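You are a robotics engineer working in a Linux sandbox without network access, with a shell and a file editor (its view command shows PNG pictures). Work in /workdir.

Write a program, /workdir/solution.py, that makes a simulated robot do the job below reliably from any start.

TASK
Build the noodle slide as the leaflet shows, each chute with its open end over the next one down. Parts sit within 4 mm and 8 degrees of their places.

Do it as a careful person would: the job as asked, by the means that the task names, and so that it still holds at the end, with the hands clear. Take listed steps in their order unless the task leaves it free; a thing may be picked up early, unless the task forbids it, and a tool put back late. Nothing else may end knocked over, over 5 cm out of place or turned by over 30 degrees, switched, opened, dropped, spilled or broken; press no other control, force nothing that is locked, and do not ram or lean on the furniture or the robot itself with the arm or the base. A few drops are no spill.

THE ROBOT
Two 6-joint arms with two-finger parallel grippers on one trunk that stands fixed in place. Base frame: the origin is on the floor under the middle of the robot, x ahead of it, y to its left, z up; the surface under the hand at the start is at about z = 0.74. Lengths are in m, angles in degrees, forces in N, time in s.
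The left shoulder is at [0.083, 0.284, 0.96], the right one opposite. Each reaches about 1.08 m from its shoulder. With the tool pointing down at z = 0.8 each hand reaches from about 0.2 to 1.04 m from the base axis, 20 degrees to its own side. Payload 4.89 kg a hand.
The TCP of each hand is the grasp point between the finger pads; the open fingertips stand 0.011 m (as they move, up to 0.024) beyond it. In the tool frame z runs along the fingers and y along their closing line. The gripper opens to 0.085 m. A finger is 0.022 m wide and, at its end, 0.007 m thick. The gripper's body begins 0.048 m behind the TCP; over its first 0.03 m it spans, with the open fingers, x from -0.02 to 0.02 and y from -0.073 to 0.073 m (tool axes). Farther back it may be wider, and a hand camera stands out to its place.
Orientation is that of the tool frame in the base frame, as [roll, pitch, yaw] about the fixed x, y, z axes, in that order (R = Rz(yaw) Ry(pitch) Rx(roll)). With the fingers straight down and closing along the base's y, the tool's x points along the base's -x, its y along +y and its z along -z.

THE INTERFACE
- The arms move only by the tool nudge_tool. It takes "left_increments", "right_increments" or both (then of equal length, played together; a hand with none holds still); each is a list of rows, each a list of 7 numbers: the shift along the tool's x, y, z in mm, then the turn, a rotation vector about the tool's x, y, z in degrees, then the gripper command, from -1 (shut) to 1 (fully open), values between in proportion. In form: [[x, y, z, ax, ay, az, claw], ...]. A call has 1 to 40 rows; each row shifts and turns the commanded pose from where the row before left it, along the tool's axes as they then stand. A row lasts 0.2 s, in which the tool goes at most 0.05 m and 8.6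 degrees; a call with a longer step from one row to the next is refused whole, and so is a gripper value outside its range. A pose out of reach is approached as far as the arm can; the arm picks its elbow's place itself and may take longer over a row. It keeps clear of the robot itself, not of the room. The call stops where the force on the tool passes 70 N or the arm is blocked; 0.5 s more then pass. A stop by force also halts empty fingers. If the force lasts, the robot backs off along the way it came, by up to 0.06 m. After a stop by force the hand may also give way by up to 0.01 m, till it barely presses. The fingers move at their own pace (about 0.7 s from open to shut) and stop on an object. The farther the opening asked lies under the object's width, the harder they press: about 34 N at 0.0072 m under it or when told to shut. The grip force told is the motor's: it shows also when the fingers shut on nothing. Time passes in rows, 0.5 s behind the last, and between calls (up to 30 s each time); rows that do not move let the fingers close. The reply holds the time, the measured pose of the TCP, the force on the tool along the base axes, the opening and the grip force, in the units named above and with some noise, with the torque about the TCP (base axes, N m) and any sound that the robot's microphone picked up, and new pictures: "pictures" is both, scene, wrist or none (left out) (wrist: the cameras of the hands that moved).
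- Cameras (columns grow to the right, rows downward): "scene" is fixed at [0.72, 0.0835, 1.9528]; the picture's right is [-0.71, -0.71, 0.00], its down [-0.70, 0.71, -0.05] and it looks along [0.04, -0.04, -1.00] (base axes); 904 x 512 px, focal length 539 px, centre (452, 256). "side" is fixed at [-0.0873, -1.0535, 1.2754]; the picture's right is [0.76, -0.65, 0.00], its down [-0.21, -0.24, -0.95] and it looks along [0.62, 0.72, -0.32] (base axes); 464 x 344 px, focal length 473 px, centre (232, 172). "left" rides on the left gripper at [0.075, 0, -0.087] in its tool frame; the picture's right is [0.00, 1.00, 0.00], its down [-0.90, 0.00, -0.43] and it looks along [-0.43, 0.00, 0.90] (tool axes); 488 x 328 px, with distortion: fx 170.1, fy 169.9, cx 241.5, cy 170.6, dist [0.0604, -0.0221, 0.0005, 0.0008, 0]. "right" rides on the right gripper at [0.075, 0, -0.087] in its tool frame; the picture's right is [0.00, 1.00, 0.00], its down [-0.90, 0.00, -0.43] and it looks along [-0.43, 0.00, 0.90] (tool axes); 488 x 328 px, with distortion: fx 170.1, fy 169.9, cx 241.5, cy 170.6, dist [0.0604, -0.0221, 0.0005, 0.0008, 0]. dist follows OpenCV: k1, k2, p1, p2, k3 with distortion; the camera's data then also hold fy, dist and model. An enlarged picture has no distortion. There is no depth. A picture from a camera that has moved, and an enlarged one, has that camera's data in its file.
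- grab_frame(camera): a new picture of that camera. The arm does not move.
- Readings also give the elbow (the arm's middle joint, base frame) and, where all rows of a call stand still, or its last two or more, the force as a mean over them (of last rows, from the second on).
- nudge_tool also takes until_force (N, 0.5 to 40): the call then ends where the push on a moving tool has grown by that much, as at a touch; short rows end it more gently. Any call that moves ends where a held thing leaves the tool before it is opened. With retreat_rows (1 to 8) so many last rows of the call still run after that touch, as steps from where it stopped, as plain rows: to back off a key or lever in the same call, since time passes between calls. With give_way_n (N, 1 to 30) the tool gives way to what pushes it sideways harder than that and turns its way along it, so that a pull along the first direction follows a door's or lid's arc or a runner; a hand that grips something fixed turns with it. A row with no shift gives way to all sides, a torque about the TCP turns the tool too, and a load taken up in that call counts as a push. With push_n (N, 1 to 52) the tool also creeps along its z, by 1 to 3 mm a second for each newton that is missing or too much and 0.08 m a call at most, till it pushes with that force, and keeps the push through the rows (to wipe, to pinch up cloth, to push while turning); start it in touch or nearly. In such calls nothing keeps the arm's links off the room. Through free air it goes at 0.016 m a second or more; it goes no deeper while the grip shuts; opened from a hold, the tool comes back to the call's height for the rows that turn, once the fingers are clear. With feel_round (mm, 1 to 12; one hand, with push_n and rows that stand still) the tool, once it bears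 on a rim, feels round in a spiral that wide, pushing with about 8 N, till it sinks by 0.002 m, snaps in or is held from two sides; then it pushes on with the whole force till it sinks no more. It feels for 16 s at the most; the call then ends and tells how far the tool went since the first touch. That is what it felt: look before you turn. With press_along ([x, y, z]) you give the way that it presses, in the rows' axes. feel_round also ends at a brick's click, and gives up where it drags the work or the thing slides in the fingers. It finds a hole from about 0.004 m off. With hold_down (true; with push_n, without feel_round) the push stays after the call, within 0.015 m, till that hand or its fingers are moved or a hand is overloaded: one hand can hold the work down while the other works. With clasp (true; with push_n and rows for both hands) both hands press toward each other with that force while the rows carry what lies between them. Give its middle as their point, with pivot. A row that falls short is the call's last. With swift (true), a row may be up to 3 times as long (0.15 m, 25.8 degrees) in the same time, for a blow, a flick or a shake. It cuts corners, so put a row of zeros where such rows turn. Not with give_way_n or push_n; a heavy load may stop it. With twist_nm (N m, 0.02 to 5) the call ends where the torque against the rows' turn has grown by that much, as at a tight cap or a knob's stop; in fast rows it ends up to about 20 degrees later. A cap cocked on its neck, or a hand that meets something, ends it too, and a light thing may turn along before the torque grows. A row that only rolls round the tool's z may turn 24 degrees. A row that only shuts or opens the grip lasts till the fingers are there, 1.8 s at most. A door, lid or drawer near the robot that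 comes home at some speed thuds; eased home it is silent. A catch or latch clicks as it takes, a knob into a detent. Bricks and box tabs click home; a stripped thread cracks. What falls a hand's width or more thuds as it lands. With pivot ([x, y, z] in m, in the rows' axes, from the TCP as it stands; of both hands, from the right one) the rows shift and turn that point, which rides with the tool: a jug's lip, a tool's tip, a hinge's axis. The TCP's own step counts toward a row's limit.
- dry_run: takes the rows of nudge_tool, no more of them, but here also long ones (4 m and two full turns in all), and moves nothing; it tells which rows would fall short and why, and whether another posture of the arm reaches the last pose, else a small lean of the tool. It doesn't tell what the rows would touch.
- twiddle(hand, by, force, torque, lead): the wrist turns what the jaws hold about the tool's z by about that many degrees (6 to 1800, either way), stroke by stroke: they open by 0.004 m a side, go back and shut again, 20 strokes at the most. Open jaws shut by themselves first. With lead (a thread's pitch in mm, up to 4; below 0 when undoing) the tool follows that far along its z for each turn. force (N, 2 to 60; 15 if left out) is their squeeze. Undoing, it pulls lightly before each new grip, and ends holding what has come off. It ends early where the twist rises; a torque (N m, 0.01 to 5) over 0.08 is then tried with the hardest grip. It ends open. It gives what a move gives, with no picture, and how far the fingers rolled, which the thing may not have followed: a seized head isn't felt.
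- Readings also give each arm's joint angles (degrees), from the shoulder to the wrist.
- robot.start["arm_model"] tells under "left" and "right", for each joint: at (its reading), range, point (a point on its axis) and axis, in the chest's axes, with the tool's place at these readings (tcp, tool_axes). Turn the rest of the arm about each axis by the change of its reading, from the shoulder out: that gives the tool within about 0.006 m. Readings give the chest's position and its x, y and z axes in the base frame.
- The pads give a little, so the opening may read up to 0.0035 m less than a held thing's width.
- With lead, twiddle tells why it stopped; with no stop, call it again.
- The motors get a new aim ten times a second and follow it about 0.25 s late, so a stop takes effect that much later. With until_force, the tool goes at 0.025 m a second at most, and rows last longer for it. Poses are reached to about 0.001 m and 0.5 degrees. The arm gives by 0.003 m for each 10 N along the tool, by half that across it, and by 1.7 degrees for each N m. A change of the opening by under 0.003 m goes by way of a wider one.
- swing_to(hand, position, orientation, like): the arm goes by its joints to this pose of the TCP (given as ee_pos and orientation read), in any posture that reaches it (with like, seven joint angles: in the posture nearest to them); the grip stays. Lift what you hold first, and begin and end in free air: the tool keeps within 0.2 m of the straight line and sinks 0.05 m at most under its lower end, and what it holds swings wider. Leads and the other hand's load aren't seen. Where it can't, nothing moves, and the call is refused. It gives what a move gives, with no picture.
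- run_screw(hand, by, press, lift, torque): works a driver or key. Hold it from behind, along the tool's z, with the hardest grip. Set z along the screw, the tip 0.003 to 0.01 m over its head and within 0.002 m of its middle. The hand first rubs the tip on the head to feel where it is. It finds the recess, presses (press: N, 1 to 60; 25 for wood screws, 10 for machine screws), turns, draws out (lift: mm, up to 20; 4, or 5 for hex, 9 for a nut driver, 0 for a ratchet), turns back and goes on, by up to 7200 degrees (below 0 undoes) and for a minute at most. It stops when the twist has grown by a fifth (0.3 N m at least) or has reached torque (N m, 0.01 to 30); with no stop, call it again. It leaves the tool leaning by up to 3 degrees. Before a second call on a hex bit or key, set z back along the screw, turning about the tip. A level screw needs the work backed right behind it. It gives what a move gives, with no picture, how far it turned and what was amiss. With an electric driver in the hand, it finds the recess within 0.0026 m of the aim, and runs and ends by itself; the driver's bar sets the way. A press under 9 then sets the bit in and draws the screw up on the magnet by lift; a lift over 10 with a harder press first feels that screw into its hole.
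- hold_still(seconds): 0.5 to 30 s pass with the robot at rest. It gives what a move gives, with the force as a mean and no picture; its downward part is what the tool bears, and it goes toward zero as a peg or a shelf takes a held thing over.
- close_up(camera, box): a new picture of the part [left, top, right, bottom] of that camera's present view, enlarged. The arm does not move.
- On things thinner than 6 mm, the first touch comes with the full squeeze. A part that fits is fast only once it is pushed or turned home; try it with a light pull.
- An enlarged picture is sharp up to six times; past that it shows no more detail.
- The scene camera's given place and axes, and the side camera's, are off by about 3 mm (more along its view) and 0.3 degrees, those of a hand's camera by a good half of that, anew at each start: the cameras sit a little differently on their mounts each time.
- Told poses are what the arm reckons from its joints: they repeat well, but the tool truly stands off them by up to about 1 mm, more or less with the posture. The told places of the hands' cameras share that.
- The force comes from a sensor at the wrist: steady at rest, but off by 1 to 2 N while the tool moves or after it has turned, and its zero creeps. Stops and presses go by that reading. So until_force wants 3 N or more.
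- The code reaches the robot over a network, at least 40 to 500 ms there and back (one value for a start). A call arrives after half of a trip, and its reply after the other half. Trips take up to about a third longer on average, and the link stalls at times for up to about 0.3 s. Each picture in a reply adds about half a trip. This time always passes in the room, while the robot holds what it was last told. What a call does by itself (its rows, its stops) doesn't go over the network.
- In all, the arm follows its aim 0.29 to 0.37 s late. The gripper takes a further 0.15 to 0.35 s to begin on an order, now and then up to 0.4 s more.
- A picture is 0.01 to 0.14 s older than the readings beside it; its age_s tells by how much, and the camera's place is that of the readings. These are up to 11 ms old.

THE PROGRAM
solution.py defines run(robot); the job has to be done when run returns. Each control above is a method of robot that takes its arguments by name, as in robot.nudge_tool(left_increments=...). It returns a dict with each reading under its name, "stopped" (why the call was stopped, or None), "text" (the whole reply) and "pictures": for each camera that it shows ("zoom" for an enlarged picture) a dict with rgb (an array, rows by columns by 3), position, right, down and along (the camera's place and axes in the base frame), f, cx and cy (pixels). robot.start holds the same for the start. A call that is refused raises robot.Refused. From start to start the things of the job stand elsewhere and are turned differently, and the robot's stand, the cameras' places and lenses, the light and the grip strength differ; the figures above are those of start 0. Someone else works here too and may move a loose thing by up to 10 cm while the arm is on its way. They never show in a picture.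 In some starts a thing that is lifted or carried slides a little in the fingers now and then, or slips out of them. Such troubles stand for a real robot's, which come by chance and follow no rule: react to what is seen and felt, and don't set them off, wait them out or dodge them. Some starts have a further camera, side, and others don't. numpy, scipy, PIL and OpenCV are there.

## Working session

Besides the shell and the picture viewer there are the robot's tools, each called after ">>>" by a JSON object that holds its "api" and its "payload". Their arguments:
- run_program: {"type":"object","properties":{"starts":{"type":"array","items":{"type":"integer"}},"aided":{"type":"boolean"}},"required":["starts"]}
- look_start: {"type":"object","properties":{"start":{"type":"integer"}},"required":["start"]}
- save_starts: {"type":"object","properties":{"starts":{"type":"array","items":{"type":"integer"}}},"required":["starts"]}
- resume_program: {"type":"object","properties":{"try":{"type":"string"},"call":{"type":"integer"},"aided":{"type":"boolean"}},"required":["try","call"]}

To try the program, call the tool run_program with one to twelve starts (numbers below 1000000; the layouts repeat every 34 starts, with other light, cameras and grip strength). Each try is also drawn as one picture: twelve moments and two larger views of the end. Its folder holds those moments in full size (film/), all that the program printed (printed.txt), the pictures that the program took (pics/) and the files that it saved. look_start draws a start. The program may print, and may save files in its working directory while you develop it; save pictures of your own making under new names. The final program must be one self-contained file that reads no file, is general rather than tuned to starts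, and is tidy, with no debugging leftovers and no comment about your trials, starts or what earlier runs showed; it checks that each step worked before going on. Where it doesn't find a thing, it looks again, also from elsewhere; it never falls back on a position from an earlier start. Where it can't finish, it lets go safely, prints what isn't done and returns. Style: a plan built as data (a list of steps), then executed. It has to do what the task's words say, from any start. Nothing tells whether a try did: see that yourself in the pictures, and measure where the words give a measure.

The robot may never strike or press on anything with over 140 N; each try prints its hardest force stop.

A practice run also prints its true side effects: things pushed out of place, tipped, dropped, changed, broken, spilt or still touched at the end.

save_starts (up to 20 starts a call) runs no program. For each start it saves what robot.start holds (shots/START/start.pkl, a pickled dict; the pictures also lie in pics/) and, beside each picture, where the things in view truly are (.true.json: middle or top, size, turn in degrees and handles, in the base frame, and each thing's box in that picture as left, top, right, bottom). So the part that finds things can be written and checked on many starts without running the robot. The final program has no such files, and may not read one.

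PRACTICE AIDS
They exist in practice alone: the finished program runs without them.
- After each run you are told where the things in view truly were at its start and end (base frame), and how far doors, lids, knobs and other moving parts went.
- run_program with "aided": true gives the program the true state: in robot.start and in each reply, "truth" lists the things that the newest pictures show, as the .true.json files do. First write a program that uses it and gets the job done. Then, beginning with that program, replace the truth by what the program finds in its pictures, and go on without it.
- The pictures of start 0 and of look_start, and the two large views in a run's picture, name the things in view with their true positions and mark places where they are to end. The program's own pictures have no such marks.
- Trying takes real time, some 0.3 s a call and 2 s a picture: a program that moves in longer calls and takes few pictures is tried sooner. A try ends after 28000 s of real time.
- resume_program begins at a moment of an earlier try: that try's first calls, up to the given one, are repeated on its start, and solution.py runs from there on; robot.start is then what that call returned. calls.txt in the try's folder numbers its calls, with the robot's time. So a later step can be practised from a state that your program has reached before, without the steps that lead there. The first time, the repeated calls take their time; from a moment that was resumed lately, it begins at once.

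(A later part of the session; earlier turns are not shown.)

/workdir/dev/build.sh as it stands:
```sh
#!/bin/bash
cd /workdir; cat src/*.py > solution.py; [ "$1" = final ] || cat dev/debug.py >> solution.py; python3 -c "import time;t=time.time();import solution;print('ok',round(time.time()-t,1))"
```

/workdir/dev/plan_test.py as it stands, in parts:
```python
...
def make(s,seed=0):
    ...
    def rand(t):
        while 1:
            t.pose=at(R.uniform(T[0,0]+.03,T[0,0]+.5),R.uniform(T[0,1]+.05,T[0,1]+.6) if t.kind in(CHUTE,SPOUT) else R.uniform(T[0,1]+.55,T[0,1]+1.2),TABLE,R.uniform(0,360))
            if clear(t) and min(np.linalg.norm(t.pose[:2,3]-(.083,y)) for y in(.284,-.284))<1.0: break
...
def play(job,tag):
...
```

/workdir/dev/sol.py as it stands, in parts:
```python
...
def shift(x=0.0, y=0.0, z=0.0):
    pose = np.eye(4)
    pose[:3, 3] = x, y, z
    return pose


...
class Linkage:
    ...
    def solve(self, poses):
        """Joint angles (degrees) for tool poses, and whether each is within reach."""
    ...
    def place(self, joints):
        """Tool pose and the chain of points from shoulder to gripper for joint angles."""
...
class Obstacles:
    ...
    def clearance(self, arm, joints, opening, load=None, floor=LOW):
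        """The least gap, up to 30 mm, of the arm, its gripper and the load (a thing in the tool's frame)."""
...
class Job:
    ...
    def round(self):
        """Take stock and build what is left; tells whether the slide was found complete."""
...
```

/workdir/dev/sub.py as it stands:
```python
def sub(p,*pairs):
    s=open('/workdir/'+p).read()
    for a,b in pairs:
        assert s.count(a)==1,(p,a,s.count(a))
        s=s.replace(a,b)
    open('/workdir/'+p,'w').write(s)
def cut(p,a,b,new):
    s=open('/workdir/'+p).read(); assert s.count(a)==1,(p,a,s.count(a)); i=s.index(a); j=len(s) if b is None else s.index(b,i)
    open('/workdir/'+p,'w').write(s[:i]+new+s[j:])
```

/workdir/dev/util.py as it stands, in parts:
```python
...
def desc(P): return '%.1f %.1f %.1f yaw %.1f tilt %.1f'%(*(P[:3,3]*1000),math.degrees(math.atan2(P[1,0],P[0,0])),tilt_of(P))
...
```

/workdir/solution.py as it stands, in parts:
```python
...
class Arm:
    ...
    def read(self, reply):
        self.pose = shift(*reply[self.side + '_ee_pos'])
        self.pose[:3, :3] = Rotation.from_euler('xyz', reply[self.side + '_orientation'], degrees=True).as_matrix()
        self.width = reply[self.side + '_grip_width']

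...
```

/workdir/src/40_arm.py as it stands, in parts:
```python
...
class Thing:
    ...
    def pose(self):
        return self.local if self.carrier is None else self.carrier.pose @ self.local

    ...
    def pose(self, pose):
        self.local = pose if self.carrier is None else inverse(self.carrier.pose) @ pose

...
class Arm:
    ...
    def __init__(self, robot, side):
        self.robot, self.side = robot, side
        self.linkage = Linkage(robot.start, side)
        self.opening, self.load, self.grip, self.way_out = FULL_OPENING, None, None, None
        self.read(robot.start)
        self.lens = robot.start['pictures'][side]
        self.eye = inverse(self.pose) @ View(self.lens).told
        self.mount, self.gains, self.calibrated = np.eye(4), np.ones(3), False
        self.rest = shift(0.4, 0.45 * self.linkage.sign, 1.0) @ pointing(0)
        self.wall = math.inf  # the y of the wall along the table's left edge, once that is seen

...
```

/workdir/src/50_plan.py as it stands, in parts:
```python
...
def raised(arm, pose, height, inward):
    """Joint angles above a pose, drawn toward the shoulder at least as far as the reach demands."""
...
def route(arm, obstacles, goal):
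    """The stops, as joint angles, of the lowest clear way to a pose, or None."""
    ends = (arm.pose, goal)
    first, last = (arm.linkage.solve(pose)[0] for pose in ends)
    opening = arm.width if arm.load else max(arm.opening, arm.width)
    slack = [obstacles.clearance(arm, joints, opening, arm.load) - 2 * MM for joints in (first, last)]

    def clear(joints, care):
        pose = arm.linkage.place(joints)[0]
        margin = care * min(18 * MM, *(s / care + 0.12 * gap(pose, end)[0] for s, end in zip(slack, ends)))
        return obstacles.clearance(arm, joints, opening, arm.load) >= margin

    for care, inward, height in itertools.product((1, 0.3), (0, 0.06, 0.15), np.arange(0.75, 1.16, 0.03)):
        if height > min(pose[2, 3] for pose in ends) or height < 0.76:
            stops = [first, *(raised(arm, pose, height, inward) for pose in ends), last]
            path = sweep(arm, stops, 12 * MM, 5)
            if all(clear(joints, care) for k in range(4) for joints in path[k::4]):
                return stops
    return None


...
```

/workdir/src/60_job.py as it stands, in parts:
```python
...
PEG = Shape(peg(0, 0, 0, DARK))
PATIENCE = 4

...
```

```bash
cd /workdir && sed -i 's/T\[0,1\]+.55,T\[0,1\]+1.2)/T[0,1]+.55,T[0,1]+1.28)/' dev/plan_test.py && (WHY=1 python3 dev/plan_test.py 10.1 10.2 10.3 15.1 15.2 15.3 8.1 8.2 9.1 9.2 18.1 18.2 > /tmp/a.txt 2>&1 &  sleep 3; WHY=1 python3 dev/plan_test.py 10.4 10.5 15.4 15.5 8.3 9.3 18.3 4.1 4.2 3.1 3.2 0.1 > /tmp/b.txt 2>&1; wait); cat /tmp/a.txt /tmp/b.txt | cut -c1-250
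```

```text
10.1 ok 15s |
10.2 ok 14s |
10.3 ok 17s lo:r30>(660,-64) | cu:l8>(720,-264)
15.1 ok 13s | ch:r23/w5/c8
15.2 FAIL there is no clear way for the left arm second peg base 879.8 -82.1 740.0 yaw 174.6 tilt 0.0 sh:l0 lo:l15>(750,-219) lo:r30
   long post 993.4 267.0 740.0 yaw -111.1 tilt 0.0 -> 912.1 -166.0 826.0 yaw 174.6 tilt 0.0
      take left {'OK': 65, 'min': np.float64(0.2), 'self': 52, 'back': 7, 'floor': 13, 'link': 3}
      take right {}
      give left {'OK': 112, 'min': np.float64(1.7), 'self': 32}
      give right {'OK': 444, 'min': np.float64(0.2), 'self': 276}
15.3 ok 12s |
8.1 ok 13s ch:r27/w6/c8>(949,-581) | lo:l60
8.2 ok 12s ch:r27/w6/c8>(768,-597) |
9.1 ok 13s |
9.2 ok 12s | ch:r21/w40/c7
18.1 ok 11s | ch:r18/w5/c6
18.2 ok 12s |
10.4 ok 17s | cu:l30>(720,-224)
10.5 ok 15s |
15.4 ok 15s | lo:l15>(730,0) ch:r23/w5/c8
15.5 ok 13s | ch:r23/w5/c8
8.3 ok 11s ch:r27/w6/c8>(949,-581) |
9.3 ok 17s | ch:r30>(715,-125) sp:r0>(709,-1)
18.3 ok 11s | lo:l60
4.1 ok 18s | ch:r15>(773,96)
4.2 ok 12s |
3.1 ok 23s lo:l15>(980,515) ch:r45/w4/c6>(944,-424) | ch:r15>(784,-104) sp:r0>(695,179)
3.2 ok 11s | ch:r27/w6/c8
0.1 ok 11s | lo:l60
```

```bash
cd /workdir && cat > dev/t.py <<'E'
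import plan_test
from plan_test import *
r0=sol.route
def r1(arm,O,goal):
    s=r0(arm,O,goal)
    if s is None:
        print('from',desc(arm.pose),'to',desc(goal),arm.load)
        a,b=(arm.linkage.solve(p)[0] for p in (arm.pose,goal)); print(a.round(),b.round(),arm.wall)
        for j in np.linspace(a,b,11):
            P,ch=arm.linkage.place(j); print(desc(P),'%.3f'%O.clearance(arm,j,arm.opening,arm.load),ch[:,1].max().round(3))
    return s
sol.route=r1
play(make(15,2),'x')
E
python3 dev/t.py
```

```text
from 400.0 450.0 1000.0 yaw -180.0 tilt 180.0 to 956.1 313.2 854.4 yaw 128.9 tilt 135.0 None
[-28. -22. 129. 106.  90. -28.] [-12.  57.  66. 147.  51. -54.] 0.6400000000000001
400.0 450.0 1000.0 yaw -180.0 tilt 180.0 0.030 0.521
464.2 453.5 1013.3 yaw 175.8 tilt 175.4 0.030 0.539
530.0 453.9 1020.4 yaw 171.5 tilt 170.8 0.027 0.555
596.2 450.8 1021.0 yaw 167.1 tilt 166.2 0.014 0.568
661.4 443.7 1015.2 yaw 162.6 tilt 161.6 0.004 0.578
724.2 432.3 1002.8 yaw 158.0 tilt 157.1 -0.002 0.584
783.3 416.6 984.2 yaw 153.1 tilt 152.6 -0.005 0.587
837.3 396.6 959.5 yaw 147.9 tilt 148.1 -0.004 0.586
884.9 372.4 929.3 yaw 142.2 tilt 143.7 0.001 0.581
924.8 344.5 894.0 yaw 135.9 tilt 139.3 0.010 0.572
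956.1 313.2 854.4 yaw 128.9 tilt 135.0 0.023 0.559
x FAIL there is no clear way for the left arm second peg base 879.8 -82.1 740.0 yaw 174.6 tilt 0.0 sh:l0 lo:l15>(750,-219) lo:r30
```

```bash
cd /workdir/dev && cat > e.py <<'E'
from sub import *
sub('src/50_plan.py',
("""    for care, inward, height in itertools.product((1, 0.3), (0, 0.06, 0.15), np.arange(0.75, 1.16, 0.03)):
        if height > min(pose[2, 3] for pose in ends) or height < 0.76:
            stops = [first, *(raised(arm, pose, height, inward) for pose in ends), last]
""","""    detours = ((0, 0), (0.06, 0), (0, 10), (0.15, 0), (0.15, 10))  # drawn in (m), swung toward the middle (degrees)
    for care, (inward, swing), height in itertools.product((1, 0.3), detours, np.arange(0.75, 1.16, 0.03)):
        if height > min(pose[2, 3] for pose in ends) or height < 0.76:
            up, over = (raised(arm, pose, height, inward) for pose in ends)
            halfway = [(up + over) / 2 + (swing, 0, 0, 0, 0, 0)] if swing else []
            stops = [first, up, *halfway, over, last]
"""))
sub('src/40_arm.py',("shift(0.4, 0.45 * self.linkage.sign, 1.0)","shift(0.4, 0.42 * self.linkage.sign, 1.0)"))
E
python3 e.py; cd ..; (WHY=1 python3 dev/plan_test.py 15.2 10.6 10.7 10.8 10.9 10.10 10.11 10.12 10.13 10.14 10.15 10 8.4 8.5 8.6 > /tmp/a.txt 2>&1 &  sleep 3; WHY=1 python3 dev/plan_test.py 15.6 15.7 15.8 15.9 15.10 15.11 15.12 15.13 15.14 15 9.4 9.5 9.6 9.7 9.8 > /tmp/b.txt 2>&1; wait); cat /tmp/a.txt /tmp/b.txt | cut -c1-250
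```

```text
15.2 ok 17s | lo:l15>(750,-219) sh:l45>(790,-239)
10.6 ok 14s |
10.7 ok 17s | sh:l0>(720,-144) ch:r23/w5/c6
10.8 ok 16s | cu:l30>(700,-84)
10.9 ok 19s | ch:r15>(884,-623)
10.10 ok 17s | ch:r15>(721,-140)
10.11 ok 13s | cu:l30>(680,-64)
10.12 ok 13s | ch:r23/w5/c6
10.13 ok 14s |
10.14 ok 13s | ch:r23/w5/c6
10.15 ok 14s | cu:l16>(700,-224)
10 ok 13s |
8.4 ok 15s |
8.5 ok 15s ch:r27/w6/c8>(869,-579) | lo:l30>(905,0)
8.6 ok 14s ch:r27/w6/c8>(949,-581) lo:r30>(805,-579) |
15.6 ok 16s | sh:l30>(910,-19)
15.7 ok 32s | lo:l15>(790,-119) sh:l30>(790,-179) ch:r0>(752,-163) ch:r23/w5/c8 sp:r0>(786,-19) sp:r36/w14/c6
15.8 ok 12s | ch:r23/w5/c8
15.9 ok 13s | lo:l60 ch:r33/w40/c2 sp:r0>(741,-228) sp:l59
15.10 ok 17s | lo:l60 sh:l45>(770,-259) ch:r23/w5/c8 sp:r0>(744,-51)
15.11 ok 21s | lo:l15>(750,-179) lo:l30>(750,-179) sh:l30>(750,-179) ch:r33/w40/c2 sp:r0>(764,8)
15.12 ok 20s | lo:l0>(730,-119) sh:l30>(730,-119) ch:r21/w40/c4 sp:r0>(746,-39)
15.13 ok 14s | lo:l0>(790,0) ch:r33/w40/c2 ch:r23/w5/c6
15.14 ok 23s ch:r23/w5/c8>(733,-636) | sh:l30>(750,-199) ch:r8>(712,-216) sp:r0>(744,-51)
15 ok 19s | sh:l30>(750,-179) sp:r0>(744,-51)
9.4 ok 19s | ch:r30>(656,-85)
9.5 ok 16s | sp:r0>(710,-5)
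9.6 ok 12s |
9.7 ok 11s |
9.8 ok 10s |
```

```bash
cd /workdir && sed -i 's/^PATIENCE = 4/PATIENCE = 6/' src/60_job.py && dev/build.sh && python3 -c "import ast;ast.parse(open('solution.py').read())"
```

```text
ok 0.6
```

>>> {"api": "run_program", "payload": {"starts": [35,36,38,39,40,41,42,43,44,45,49,52], "aided": true}}

```text
start 35: the program ran to its end; ended at 875 s after 445 calls; force stops 0; side effects: none; picture: runs/016_start35/film.png
truly, at the start (base frame, m): noodle slide base middle [0.872, -0.082, 0.765], turned 95.0 degrees; short post middle [0.79, 0.222, 0.768], turned -95.0 degrees; chute middle [0.63, -0.526, 0.761], turned -91.0 degrees; long post middle [0.681, -0.117, 0.782], turned 155.0 degrees; chute middle [0.711, -0.394, 0.765], turned 168.0 degrees; long post middle [0.746, 0.224, 0.786], turned 19.0 degrees; short post middle [0.944, 0.322, 0.768], turned -121.0 degrees; chute middle [0.855, -0.366, 0.765], turned -90.0 degrees; long post middle [0.636, 0.211, 0.782], turned -167.0 degrees; long post middle [0.668, -0.055, 0.782], turned -134.0 degrees; chute middle [0.934, -0.366, 0.765], turned -90.0 degrees; long post middle [0.859, 0.128, 0.786], turned 166.0 degrees; long post middle [0.698, 0.464, 0.782], turned -50.0 degrees; short post middle [0.607, 0.039, 0.764], turned -80.0 degrees; spout middle [0.932, -0.616, 0.759], turned -139.0 degrees; water wheel middle [0.905, -0.49, 0.769], turned -90.0 degrees
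truly, at the end (base frame, m): noodle slide base middle [0.872, -0.082, 0.765], turned 95.0 degrees; short post middle [0.787, -0.023, 0.85], turned -85.0 degrees; chute middle [0.825, 0.04, 0.847], turned 5.0 degrees; long post middle [0.804, -0.221, 0.796], turned -175.0 degrees; chute middle [0.897, 0.002, 0.811], turned -85.0 degrees; long post middle [0.804, -0.221, 0.868], turned 5.0 degrees; short post middle [0.897, -0.002, 0.778], turned -85.0 degrees; chute middle [0.788, -0.028, 0.883], turned 95.0 degrees; long post middle [0.787, -0.024, 0.796], turned -175.0 degrees; long post middle [0.795, -0.129, 0.796], turned -176.0 degrees; chute middle [0.796, -0.133, 0.919], turned 95.0 degrees; long post middle [0.795, -0.128, 0.868], turned -175.0 degrees; long post middle [0.829, 0.04, 0.796], turned -85.0 degrees; short post middle [0.804, -0.22, 0.922], turned -85.0 degrees; spout middle [0.802, -0.204, 0.953], turned 95.0 degrees; water wheel middle [0.906, -0.091, 0.782], turned -84.0 degrees
 445   872 END cpu 42 built 16

start 36: the program ran to its end; ended at 916 s after 476 calls; force stops 0; side effects: none; picture: runs/016_start36/film.png
truly, at the start (base frame, m): noodle slide base middle [0.855, 0.052, 0.765], turned -85.0 degrees; short post middle [0.61, 0.38, 0.764], turned -172.0 degrees; chute middle [0.697, -0.216, 0.765], turned -90.0 degrees; long post middle [0.687, 0.055, 0.782], turned 89.0 degrees; chute middle [0.776, -0.216, 0.765], turned -90.0 degrees; long post middle [0.696, 0.138, 0.782], turned 7.0 degrees; short post middle [1.057, 0.366, 0.764], turned -13.0 degrees; chute middle [0.855, -0.216, 0.765], turned -90.0 degrees; long post middle [0.732, 0.287, 0.786], turned 14.0 degrees; long post middle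 [0.895, 0.272, 0.786], turned -12.0 degrees; chute middle [1.003, -0.312, 0.761], turned -55.0 degrees; long post middle [0.755, 0.336, 0.786], turned -118.0 degrees; long post middle [0.705, 0.525, 0.782], turned -82.0 degrees; short post middle [0.856, 0.528, 0.764], turned -34.0 degrees; spout middle [0.862, -0.471, 0.759], turned -157.0 degrees; water wheel middle [0.905, -0.34, 0.769], turned -90.0 degrees
truly, at the end (base frame, m): noodle slide base middle [0.855, 0.052, 0.765], turned -85.0 degrees; short post middle [0.925, 0.191, 0.922], turned 95.0 degrees; chute middle [0.831, -0.032, 0.811], turned 94.0 degrees; long post middle [0.94, -0.006, 0.796], turned -176.0 degrees; chute middle [0.902, -0.069, 0.847], turned -175.0 degrees; long post middle [0.924, 0.191, 0.796], turned 5.0 degrees; short post middle [0.94, -0.005, 0.85], turned -86.0 degrees; chute middle [0.939, -0.001, 0.883], turned -85.0 degrees; long post middle [0.925, 0.191, 0.868], turned -85.0 degrees; long post middle [0.932, 0.099, 0.796], turned 4.0 degrees; chute middle [0.932, 0.103, 0.919], turned -85.0 degrees; long post middle [0.898, -0.07, 0.796], turned -175.0 degrees; long post middle [0.932, 0.099, 0.868], turned -175.0 degrees; short post middle [0.83, -0.027, 0.778], turned -86.0 degrees; spout middle [0.926, 0.174, 0.953], turned -86.0 degrees; water wheel middle [0.823, 0.061, 0.782], turned -85.0 degrees
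 476   914 END cpu 47 built 16

start 38: the program ran to its end; ended at 827 s after 468 calls; force stops 0; side effects: none; picture: runs/016_start38/film.png
truly, at the start (base frame, m): noodle slide base middle [0.833, -0.052, 0.765], turned -90.0 degrees; short post middle [0.806, 0.489, 0.764], turned -10.0 degrees; chute middle [0.711, -0.457, 0.765], turned -4.0 degrees; long post middle [0.622, 0.204, 0.782], turned -111.0 degrees; chute middle [0.758, -0.328, 0.765], turned -84.0 degrees; long post middle [0.686, 0.376, 0.786], turned 93.0 degrees; short post middle [0.658, 0.463, 0.764], turned 102.0 degrees; chute middle [0.855, -0.316, 0.765], turned -90.0 degrees; long post middle [0.897, 0.164, 0.786], turned -120.0 degrees; long post middle [0.637, 0.139, 0.782], turned -100.0 degrees; chute middle [1.041, -0.359, 0.762], turned -176.0 degrees; long post middle [1.06, 0.219, 0.782], turned 26.0 degrees; long post middle [0.809, 0.182, 0.786], turned -100.0 degrees; short post middle [0.657, 0.049, 0.764], turned -27.0 degrees; spout middle [0.828, -0.552, 0.759], turned -82.0 degrees; water wheel middle [0.905, -0.44, 0.769], turned -90.0 degrees
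truly, at the end (base frame, m): noodle slide base middle [0.833, -0.052, 0.765], turned -90.0 degrees; short post middle [0.912, 0.08, 0.922], turned -90.0 degrees; chute middle [0.8, -0.133, 0.811], turned 90.0 degrees; long post middle [0.865, -0.177, 0.796], turned 180.0 degrees; chute middle [0.913, -0.113, 0.883], turned -90.0 degrees; long post middle [0.912, 0.081, 0.868], turned 90.0 degrees; short post middle [0.913, -0.117, 0.85], turned 0.0 degrees; chute middle [0.87, -0.177, 0.847], turned -180.0 degrees; long post middle [0.912, -0.011, 0.796], turned -90.0 degrees; long post middle [0.913, -0.117, 0.796], turned -90.0 degrees; chute middle [0.912, -0.007, 0.919], turned -90.0 degrees; long post middle [0.912, -0.011, 0.868], turned 1.0 degrees; long post middle [0.913, 0.081, 0.796], turned -90.0 degrees; short post middle [0.801, -0.128, 0.778], turned 0.0 degrees; spout middle [0.912, 0.064, 0.953], turned -90.0 degrees; water wheel middle [0.8, -0.04, 0.782], turned -90.0 degrees
Setback: the short post is not between the fingers
 468   825 END cpu 46 built 16

start 39: the program ran to its end; ended at 926 s after 495 calls; force stops 0; side effects: none; picture: runs/016_start39/film.png
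truly, at the start (base frame, m): noodle slide base middle [0.85, 0.05, 0.765], turned -88.0 degrees; short post middle [0.647, 0.205, 0.764], turned 35.0 degrees; chute middle [0.697, -0.216, 0.765], turned -90.0 degrees; long post middle [0.815, 0.373, 0.786], turned 13.0 degrees; chute middle [0.776, -0.216, 0.765], turned -90.0 degrees; long post middle [0.621, 0.37, 0.782], turned -101.0 degrees; short post middle [0.669, 0.047, 0.764], turned 113.0 degrees; chute middle [0.992, -0.32, 0.762], turned -91.0 degrees; long post middle [0.724, 0.396, 0.786], turned 112.0 degrees; long post middle [0.914, 0.295, 0.786], turned -146.0 degrees; chute middle [1.03, -0.221, 0.762], turned 176.0 degrees; long post middle [0.685, 0.567, 0.782], turned 154.0 degrees; long post middle [0.697, 0.317, 0.786], turned 3.0 degrees; short post middle [0.996, 0.298, 0.764], turned -173.0 degrees; spout middle [0.799, -0.363, 0.763], turned -99.0 degrees; water wheel middle [0.905, -0.34, 0.769], turned -90.0 degrees
truly, at the end (base frame, m): noodle slide base middle [0.85, 0.05, 0.765], turned -88.0 degrees; short post middle [0.932, -0.013, 0.85], turned -91.0 degrees; chute middle [0.821, -0.033, 0.811], turned 91.0 degrees; long post middle [0.932, -0.013, 0.796], turned -89.0 degrees; chute middle [0.89, -0.075, 0.847], turned -179.0 degrees; long post middle [0.927, 0.183, 0.868], turned -88.0 degrees; short post middle [0.82, -0.028, 0.778], turned 91.0 degrees; chute middle [0.931, -0.008, 0.883], turned -89.0 degrees; long post middle [0.885, -0.075, 0.796], turned 91.0 degrees; long post middle [0.929, 0.092, 0.796], turned -179.0 degrees; chute middle [0.929, 0.096, 0.919], turned -89.0 degrees; long post middle [0.929, 0.092, 0.868], turned 1.0 degrees; long post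 middle [0.927, 0.184, 0.796], turned 2.0 degrees; short post middle [0.927, 0.183, 0.922], turned -178.0 degrees; spout middle [0.928, 0.167, 0.953], turned -88.0 degrees; water wheel middle [0.817, 0.06, 0.782], turned -88.0 degrees
Setback: the cup is not in the fingers
 495   925 END cpu 52 built 16

start 40: the program ran to its end; ended at 883 s after 455 calls; force stops 0; side effects: none; picture: runs/016_start40/film.png
truly, at the start (base frame, m): noodle slide base middle [0.876, -0.053, 0.765], turned -91.0 degrees; short post middle [0.692, 0.298, 0.768], turned -55.0 degrees; chute middle [0.697, -0.316, 0.765], turned -90.0 degrees; long post middle [0.619, 0.216, 0.782], turned -79.0 degrees; chute middle [0.776, -0.316, 0.765], turned -90.0 degrees; long post middle [0.776, 0.377, 0.786], turned -123.0 degrees; short post middle [0.898, 0.329, 0.768], turned 177.0 degrees; chute middle [0.855, -0.316, 0.765], turned -90.0 degrees; long post middle [0.644, 0.0, 0.782], turned -76.0 degrees; long post middle [0.626, 0.312, 0.782], turned -136.0 degrees; chute middle [0.934, -0.316, 0.765], turned -90.0 degrees; long post middle [0.759, 0.467, 0.782], turned 65.0 degrees; long post middle [0.696, 0.465, 0.782], turned 92.0 degrees; short post middle [0.945, 0.327, 0.768], turned 135.0 degrees; spout middle [0.843, -0.565, 0.759], turned 25.0 degrees; water wheel middle [0.905, -0.44, 0.769], turned -90.0 degrees
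truly, at the end (base frame, m): noodle slide base middle [0.876, -0.053, 0.765], turned -91.0 degrees; short post middle [0.955, -0.12, 0.85], turned -92.0 degrees; chute middle [0.843, -0.133, 0.811], turned 89.0 degrees; long post middle [0.957, -0.015, 0.796], turned -91.0 degrees; chute middle [0.958, -0.011, 0.919], turned -91.0 degrees; long post middle [0.959, 0.078, 0.868], turned 179.0 degrees; short post middle [0.843, -0.129, 0.778], turned 179.0 degrees; chute middle [0.955, -0.115, 0.883], turned -91.0 degrees; long post middle [0.959, 0.077, 0.796], turned -1.0 degrees; long post middle [0.955, -0.12, 0.796], turned 178.0 degrees; chute middle [0.91, -0.179, 0.847], turned 179.0 degrees; long post middle [0.957, -0.015, 0.868], turned -91.0 degrees; long post middle [0.905, -0.179, 0.796], turned 90.0 degrees; short post middle [0.959, 0.077, 0.922], turned 89.0 degrees; spout middle [0.958, 0.061, 0.953], turned -91.0 degrees; water wheel middle [0.844, -0.04, 0.782], turned -91.0 degrees
 455   881 END cpu 40 built 16

start 41: the program ran to its end; ended at 888 s after 475 calls; force stops 0; side effects: none; picture: runs/016_start41/film.png
truly, at the start (base frame, m): noodle slide base middle [0.83, 0.002, 0.765], turned -88.0 degrees; short post middle [0.994, 0.505, 0.764], turned -44.0 degrees; chute middle [0.697, -0.266, 0.765], turned -90.0 degrees; long post middle [0.784, 0.336, 0.786], turned -85.0 degrees; chute middle [0.776, -0.266, 0.765], turned -90.0 degrees; long post middle [0.65, 0.143, 0.782], turned -35.0 degrees; short post middle [0.664, -0.036, 0.764], turned -127.0 degrees; chute middle [0.855, -0.266, 0.765], turned -90.0 degrees; long post middle [0.624, 0.203, 0.782], turned -92.0 degrees; long post middle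 [0.886, 0.233, 0.786], turned -56.0 degrees; chute middle [0.934, -0.266, 0.765], turned -90.0 degrees; long post middle [0.873, 0.424, 0.786], turned -64.0 degrees; long post middle [0.978, 0.121, 0.782], turned -99.0 degrees; short post middle [0.611, 0.357, 0.764], turned -49.0 degrees; spout middle [0.723, -0.473, 0.759], turned 5.0 degrees; water wheel middle [0.905, -0.39, 0.769], turned -90.0 degrees
truly, at the end (base frame, m): noodle slide base middle [0.83, 0.002, 0.765], turned -88.0 degrees; short post middle [0.906, 0.137, 0.922], turned -87.0 degrees; chute middle [0.913, -0.055, 0.883], turned -88.0 degrees; long post middle [0.866, -0.122, 0.796], turned -88.0 degrees; chute middle [0.871, -0.122, 0.847], turned -178.0 degrees; long post middle [0.906, 0.136, 0.796], turned 2.0 degrees; short post middle [0.801, -0.077, 0.778], turned -178.0 degrees; chute middle [0.802, -0.081, 0.811], turned 92.0 degrees; long post middle [0.912, -0.06, 0.796], turned -87.0 degrees; long post middle [0.909, 0.045, 0.796], turned 2.0 degrees; chute middle [0.909, 0.049, 0.919], turned -88.0 degrees; long post middle [0.906, 0.137, 0.868], turned -87.0 degrees; long post middle [0.909, 0.044, 0.868], turned -88.0 degrees; short post middle [0.913, -0.06, 0.85], turned -88.0 degrees; spout middle [0.907, 0.12, 0.953], turned -88.0 degrees; water wheel middle [0.798, 0.012, 0.782], turned -88.0 degrees
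 475   887 END cpu 45 built 16

start 42: the program ran to its end; ended at 843 s after 444 calls; force stops 0; side effects: none; picture: runs/016_start42/film.png
truly, at the start (base frame, m): noodle slide base middle [0.85, -0.097, 0.765], turned -89.0 degrees; short post middle [0.796, 0.135, 0.768], turned -58.0 degrees; chute middle [0.635, -0.308, 0.761], turned -89.0 degrees; long post middle [0.719, 0.248, 0.786], turned 86.0 degrees; chute middle [0.789, -0.419, 0.765], turned -94.0 degrees; long post middle [0.784, 0.236, 0.786], turned 107.0 degrees; short post middle [0.68, -0.09, 0.764], turned 169.0 degrees; chute middle [0.855, -0.366, 0.765], turned -90.0 degrees; long post middle [0.706, -0.031, 0.782], turned -52.0 degrees; long post middle [0.926, 0.252, 0.786], turned 95.0 degrees; chute middle [1.092, -0.381, 0.761], turned -90.0 degrees; long post middle [0.647, 0.074, 0.782], turned -20.0 degrees; long post middle [0.758, 0.4, 0.782], turned 61.0 degrees; short post middle [0.637, 0.226, 0.764], turned 169.0 degrees; spout middle [0.671, -0.519, 0.763], turned -168.0 degrees; water wheel middle [0.905, -0.49, 0.769], turned -90.0 degrees
truly, at the end (base frame, m): noodle slide base middle [0.85, -0.097, 0.765], turned -89.0 degrees; short post middle [0.928, 0.036, 0.922], turned 1.0 degrees; chute middle [0.888, -0.221, 0.847], turned -179.0 degrees; long post middle [0.93, -0.161, 0.796], turned 91.0 degrees; chute middle [0.818, -0.178, 0.811], turned 91.0 degrees; long post middle [0.883, -0.222, 0.796], turned 91.0 degrees; short post middle [0.818, -0.174, 0.778], turned -179.0 degrees; chute middle [0.93, -0.157, 0.883], turned -89.0 degrees; long post middle [0.929, 0.036, 0.796], turned 1.0 degrees; long post middle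 [0.93, -0.056, 0.868], turned 90.0 degrees; chute middle [0.929, -0.052, 0.919], turned -90.0 degrees; long post middle [0.93, -0.056, 0.796], turned -1.0 degrees; long post middle [0.929, 0.036, 0.868], turned 1.0 degrees; short post middle [0.93, -0.161, 0.85], turned -179.0 degrees; spout middle [0.928, 0.02, 0.953], turned -89.0 degrees; water wheel middle [0.817, -0.085, 0.782], turned -89.0 degrees
 444   841 END cpu 40 built 16

start 43: the program ran to its end; ended at 956 s after 495 calls; force stops 0; side effects: none; picture: runs/016_start43/film.png
truly, at the start (base frame, m): noodle slide base middle [0.852, -0.099, 0.765], turned -92.0 degrees; short post middle [0.876, 0.112, 0.768], turned -144.0 degrees; chute middle [0.697, -0.366, 0.765], turned -90.0 degrees; long post middle [1.028, 0.199, 0.782], turned 58.0 degrees; chute middle [0.776, -0.366, 0.765], turned -90.0 degrees; long post middle [0.626, 0.276, 0.782], turned -103.0 degrees; short post middle [0.696, -0.054, 0.764], turned -97.0 degrees; chute middle [0.855, -0.366, 0.765], turned -90.0 degrees; long post middle [0.687, 0.037, 0.782], turned -80.0 degrees; long post middle [0.852, 0.322, 0.786], turned -157.0 degrees; chute middle [1.083, -0.361, 0.761], turned 15.0 degrees; long post middle [0.947, 0.123, 0.786], turned -120.0 degrees; long post middle [0.628, -0.024, 0.782], turned -123.0 degrees; short post middle [0.797, 0.196, 0.768], turned -163.0 degrees; spout middle [0.759, -0.608, 0.759], turned 38.0 degrees; water wheel middle [0.905, -0.49, 0.769], turned -90.0 degrees
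truly, at the end (base frame, m): noodle slide base middle [0.857, -0.101, 0.765], turned -91.0 degrees; short post middle [0.936, -0.167, 0.85], turned 87.0 degrees; chute middle [0.936, -0.162, 0.883], turned -91.0 degrees; long post middle [0.937, -0.062, 0.868], turned 0.0 degrees; chute middle [0.892, -0.227, 0.847], turned -180.0 degrees; long post middle [0.936, -0.167, 0.796], turned 177.0 degrees; short post middle [0.824, -0.178, 0.778], turned -91.0 degrees; chute middle [0.823, -0.182, 0.811], turned 90.0 degrees; long post middle [0.938, 0.03, 0.796], turned -1.0 degrees; long post middle [0.938, 0.03, 0.868], turned -180.0 degrees; chute middle [0.937, -0.057, 0.919], turned -90.0 degrees; long post middle [0.887, -0.226, 0.796], turned -179.0 degrees; long post middle [0.937, -0.062, 0.796], turned 180.0 degrees; short post middle [0.938, 0.03, 0.922], turned 89.0 degrees; spout middle [0.938, 0.014, 0.953], turned -91.0 degrees; water wheel middle [0.824, -0.089, 0.782], turned -91.0 degrees
Setback: the short post is not between the fingers
 495   954 END cpu 52 built 16

start 44: the program ran to its end; ended at 869 s after 448 calls; force stops 0; side effects: none; picture: runs/016_start44/film.png
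truly, at the start (base frame, m): noodle slide base middle [0.834, -0.151, 0.765], turned -90.0 degrees; short post middle [0.725, 0.266, 0.768], turned 87.0 degrees; chute middle [0.628, -0.335, 0.761], turned -93.0 degrees; long post middle [0.622, 0.209, 0.782], turned 100.0 degrees; chute middle [0.773, -0.496, 0.765], turned 75.0 degrees; long post middle [0.787, 0.065, 0.786], turned 100.0 degrees; short post middle [0.646, -0.203, 0.764], turned -125.0 degrees; chute middle [0.848, -0.503, 0.765], turned 90.0 degrees; long post middle [0.762, 0.342, 0.782], turned 38.0 degrees; long post middle [0.893, 0.074, 0.786], turned 51.0 degrees; chute middle [1.022, -0.43, 0.761], turned 5.0 degrees; long post middle [0.867, 0.231, 0.786], turned 144.0 degrees; long post middle [0.67, -0.149, 0.782], turned -47.0 degrees; short post middle [0.709, 0.196, 0.768], turned -127.0 degrees; spout middle [0.659, -0.545, 0.763], turned -165.0 degrees; water wheel middle [0.905, -0.54, 0.769], turned -90.0 degrees
truly, at the end (base frame, m): noodle slide base middle [0.834, -0.151, 0.765], turned -90.0 degrees; short post middle [0.914, -0.217, 0.85], turned 90.0 degrees; chute middle [0.87, -0.276, 0.847], turned 180.0 degrees; long post middle [0.914, -0.216, 0.796], turned 90.0 degrees; chute middle [0.802, -0.233, 0.811], turned 90.0 degrees; long post middle [0.914, -0.111, 0.796], turned 90.0 degrees; short post middle [0.802, -0.228, 0.778], turned -90.0 degrees; chute middle [0.915, -0.212, 0.883], turned -90.0 degrees; long post middle [0.914, -0.019, 0.868], turned 91.0 degrees; long post middle [0.866, -0.276, 0.796], turned 0.0 degrees; chute middle [0.914, -0.106, 0.919], turned -90.0 degrees; long post middle [0.914, -0.111, 0.868], turned 91.0 degrees; long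 post middle [0.914, -0.019, 0.796], turned -90.0 degrees; short post middle [0.914, -0.019, 0.922], turned 180.0 degrees; spout middle [0.913, -0.036, 0.953], turned -90.0 degrees; water wheel middle [0.801, -0.139, 0.782], turned -90.0 degrees
 448   867 END cpu 41 built 16

start 45: the program ran to its end; ended at 355 s after 161 calls; force stops 0; side effects: none; picture: runs/016_start45/film.png
truly, at the start (base frame, m): noodle slide base middle [0.847, 0.007, 0.765], turned -87.0 degrees; short post middle [0.865, 0.324, 0.768], turned -102.0 degrees; chute middle [0.674, 0.017, 0.761], turned 103.0 degrees; long post middle [0.716, 0.506, 0.782], turned -147.0 degrees; chute middle [0.776, -0.266, 0.765], turned -90.0 degrees; long post middle [0.92, 0.218, 0.786], turned -177.0 degrees; short post middle [0.672, 0.133, 0.764], turned 39.0 degrees; chute middle [0.838, -0.413, 0.765], turned 89.0 degrees; long post middle [0.612, 0.385, 0.782], turned -158.0 degrees; long post middle [0.699, 0.221, 0.786], turned 16.0 degrees; chute middle [0.934, -0.266, 0.765], turned -90.0 degrees; long post middle [1.073, 0.298, 0.782], turned -55.0 degrees; long post middle [0.77, 0.271, 0.786], turned -137.0 degrees; short post middle [0.9, 0.394, 0.768], turned -45.0 degrees; spout middle [0.653, -0.188, 0.759], turned -58.0 degrees; water wheel middle [0.905, -0.39, 0.769], turned -90.0 degrees
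truly, at the end (base frame, m): noodle slide base middle [0.847, 0.007, 0.765], turned -87.0 degrees; short post middle [0.865, 0.324, 0.768], turned -102.0 degrees; chute middle [0.674, 0.017, 0.761], turned 103.0 degrees; long post middle [0.716, 0.506, 0.782], turned -147.0 degrees; chute middle [0.776, -0.266, 0.765], turned -90.0 degrees; long post middle [0.92, 0.218, 0.786], turned -177.0 degrees; short post middle [0.672, 0.133, 0.764], turned 39.0 degrees; chute middle [0.838, -0.413, 0.765], turned 89.0 degrees; long post middle [0.612, 0.385, 0.782], turned -158.0 degrees; long post middle [0.699, 0.221, 0.786], turned 16.0 degrees; chute middle [0.934, -0.266, 0.765], turned -90.0 degrees; long post middle [1.073, 0.298, 0.782], turned -55.0 degrees; long post middle [0.77, 0.271, 0.786], turned -137.0 degrees; short post middle [0.9, 0.394, 0.768], turned -45.0 degrees; spout middle [0.653, -0.188, 0.759], turned -58.0 degrees; water wheel middle [0.871, -0.248, 0.766], turned -91.0 degrees
Setback: the water wheel is not in the fingers
Setback: a water wheel is not where it was
Setback: a water wheel is not where it was
Setback: a water wheel is not where it was
Setback: a water wheel is not where it was
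Setback: a water wheel is not where it was
Not done: the water wheel on the forks (step 2)
Not done: the cup on the ring (step 2)
Not done: the long post on the first peg (step 3)
Not done: the long post on the second peg (step 3)
Not done: the long post on the third peg (step 3)
Not done: the long post on the fourth peg (step 3)
Not done: the short post on the fifth peg (step 3)
Not done: the long post on the first peg (step 4)
Not done: the long post on the second peg (step 4)
Not done: the short post on the first peg (step 4)
Not done: the short post on the third peg (step 4)
Not done: the chute on the fifth peg (step 5)
Not done: the chute on the fourth peg (step 6)
Not done: the chute on the third peg (step 7)
Not done: the chute on the second peg (step 8)
Not done: the spout on the first peg (step 9)
 161   355 END cpu 71 built 0

start 49: the program ran to its end; ended at 1138 s after 497 calls; force stops 0; side effects: none; picture: runs/016_start49/film.png
truly, at the start (base frame, m): noodle slide base middle [0.886, -0.152, 0.765], turned -91.0 degrees; short post middle [1.006, 0.121, 0.768], turned 61.0 degrees; chute middle [0.71, -0.272, 0.761], turned 81.0 degrees; long post middle [0.932, 0.144, 0.786], turned 10.0 degrees; chute middle [0.777, -0.393, 0.765], turned -164.0 degrees; long post middle [0.796, 0.196, 0.786], turned -8.0 degrees; short post middle [0.676, -0.04, 0.764], turned 130.0 degrees; chute middle [0.947, -0.654, 0.761], turned -174.0 degrees; long post middle [0.705, -0.166, 0.782], turned 39.0 degrees; long post middle [0.927, 0.253, 0.786], turned 96.0 degrees; chute middle [0.973, -0.4, 0.765], turned -128.0 degrees; long post middle [0.737, -0.01, 0.782], turned 19.0 degrees; long post middle [0.724, -0.107, 0.782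], turned -128.0 degrees; short post middle [1.069, 0.227, 0.764], turned 65.0 degrees; spout middle [0.826, -0.524, 0.763], turned 26.0 degrees; water wheel middle [0.955, -0.54, 0.769], turned -90.0 degrees
truly, at the end (base frame, m): noodle slide base middle [0.886, -0.152, 0.765], turned -91.0 degrees; short post middle [0.969, -0.022, 0.922], turned 88.0 degrees; chute middle [0.919, -0.278, 0.847], turned 179.0 degrees; long post middle [0.966, -0.114, 0.868], turned 0.0 degrees; chute middle [0.852, -0.232, 0.811], turned 89.0 degrees; long post middle [0.915, -0.278, 0.796], turned -1.0 degrees; short post middle [0.852, -0.228, 0.778], turned 89.0 degrees; chute middle [0.965, -0.215, 0.883], turned -91.0 degrees; long post middle [0.969, -0.022, 0.796], turned -3.0 degrees; long post middle [0.969, -0.022, 0.868], turned 88.0 degrees; chute middle [0.966, -0.11, 0.919], turned -91.0 degrees; long post middle [0.966, -0.114, 0.796], turned -1.0 degrees; long post middle [0.964, -0.218, 0.796], turned -91.0 degrees; short post middle [0.964, -0.219, 0.85], turned 89.0 degrees; spout middle [0.967, -0.038, 0.953], turned -94.0 degrees; water wheel middle [0.854, -0.139, 0.782], turned -91.0 degrees
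Setback: the short post is not between the fingers
 497  1132 END cpu 54 built 16

start 52: the program ran to its end; ended at 955 s after 452 calls; force stops 0; side effects: none; picture: runs/016_start52/film.png
truly, at the start (base frame, m): noodle slide base middle [0.835, -0.045, 0.765], turned -90.0 degrees; short post middle [0.638, 0.156, 0.764], turned 56.0 degrees; chute middle [0.697, -0.316, 0.765], turned -90.0 degrees; long post middle [0.609, 0.246, 0.782], turned 39.0 degrees; chute middle [0.776, -0.316, 0.765], turned -90.0 degrees; long post middle [0.775, 0.509, 0.782], turned 158.0 degrees; short post middle [0.687, 0.322, 0.768], turned -166.0 degrees; chute middle [0.922, -0.57, 0.761], turned 15.0 degrees; long post middle [0.988, 0.006, 0.782], turned 27.0 degrees; long post middle [0.931, 0.436, 0.782], turned 143.0 degrees; chute middle [0.934, -0.316, 0.765], turned -90.0 degrees; long post middle [0.818, 0.297, 0.786], turned 164.0 degrees; long post middle [0.675, 0.069, 0.782], turned 83.0 degrees; short post middle [0.774, 0.303, 0.768], turned 164.0 degrees; spout middle [0.69, -0.532, 0.759], turned 47.0 degrees; water wheel middle [0.905, -0.44, 0.769], turned -90.0 degrees
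truly, at the end (base frame, m): noodle slide base middle [0.835, -0.045, 0.765], turned -90.0 degrees; short post middle [0.803, -0.122, 0.778], turned 0.0 degrees; chute middle [0.915, -0.001, 0.919], turned -89.0 degrees; long post middle [0.915, -0.11, 0.796], turned 0.0 degrees; chute middle [0.871, -0.171, 0.847], turned -180.0 degrees; long post middle [0.867, -0.17, 0.796], turned 91.0 degrees; short post middle [0.915, -0.11, 0.85], turned 180.0 degrees; chute middle [0.803, -0.126, 0.811], turned 90.0 degrees; long post middle [0.915, -0.005, 0.868], turned -89.0 degrees; long post middle [0.915, -0.005, 0.796], turned -179.0 degrees; chute middle [0.916, -0.106, 0.883], turned -90.0 degrees; long post middle [0.915, 0.087, 0.868], turned 180.0 degrees; long post middle [0.915, 0.087, 0.796], turned 90.0 degrees; short post middle [0.915, 0.086, 0.922], turned -179.0 degrees; spout middle [0.916, 0.07, 0.953], turned -89.0 degrees; water wheel middle [0.804, -0.033, 0.782], turned -90.0 degrees
 452   952 END cpu 41 built 16
```

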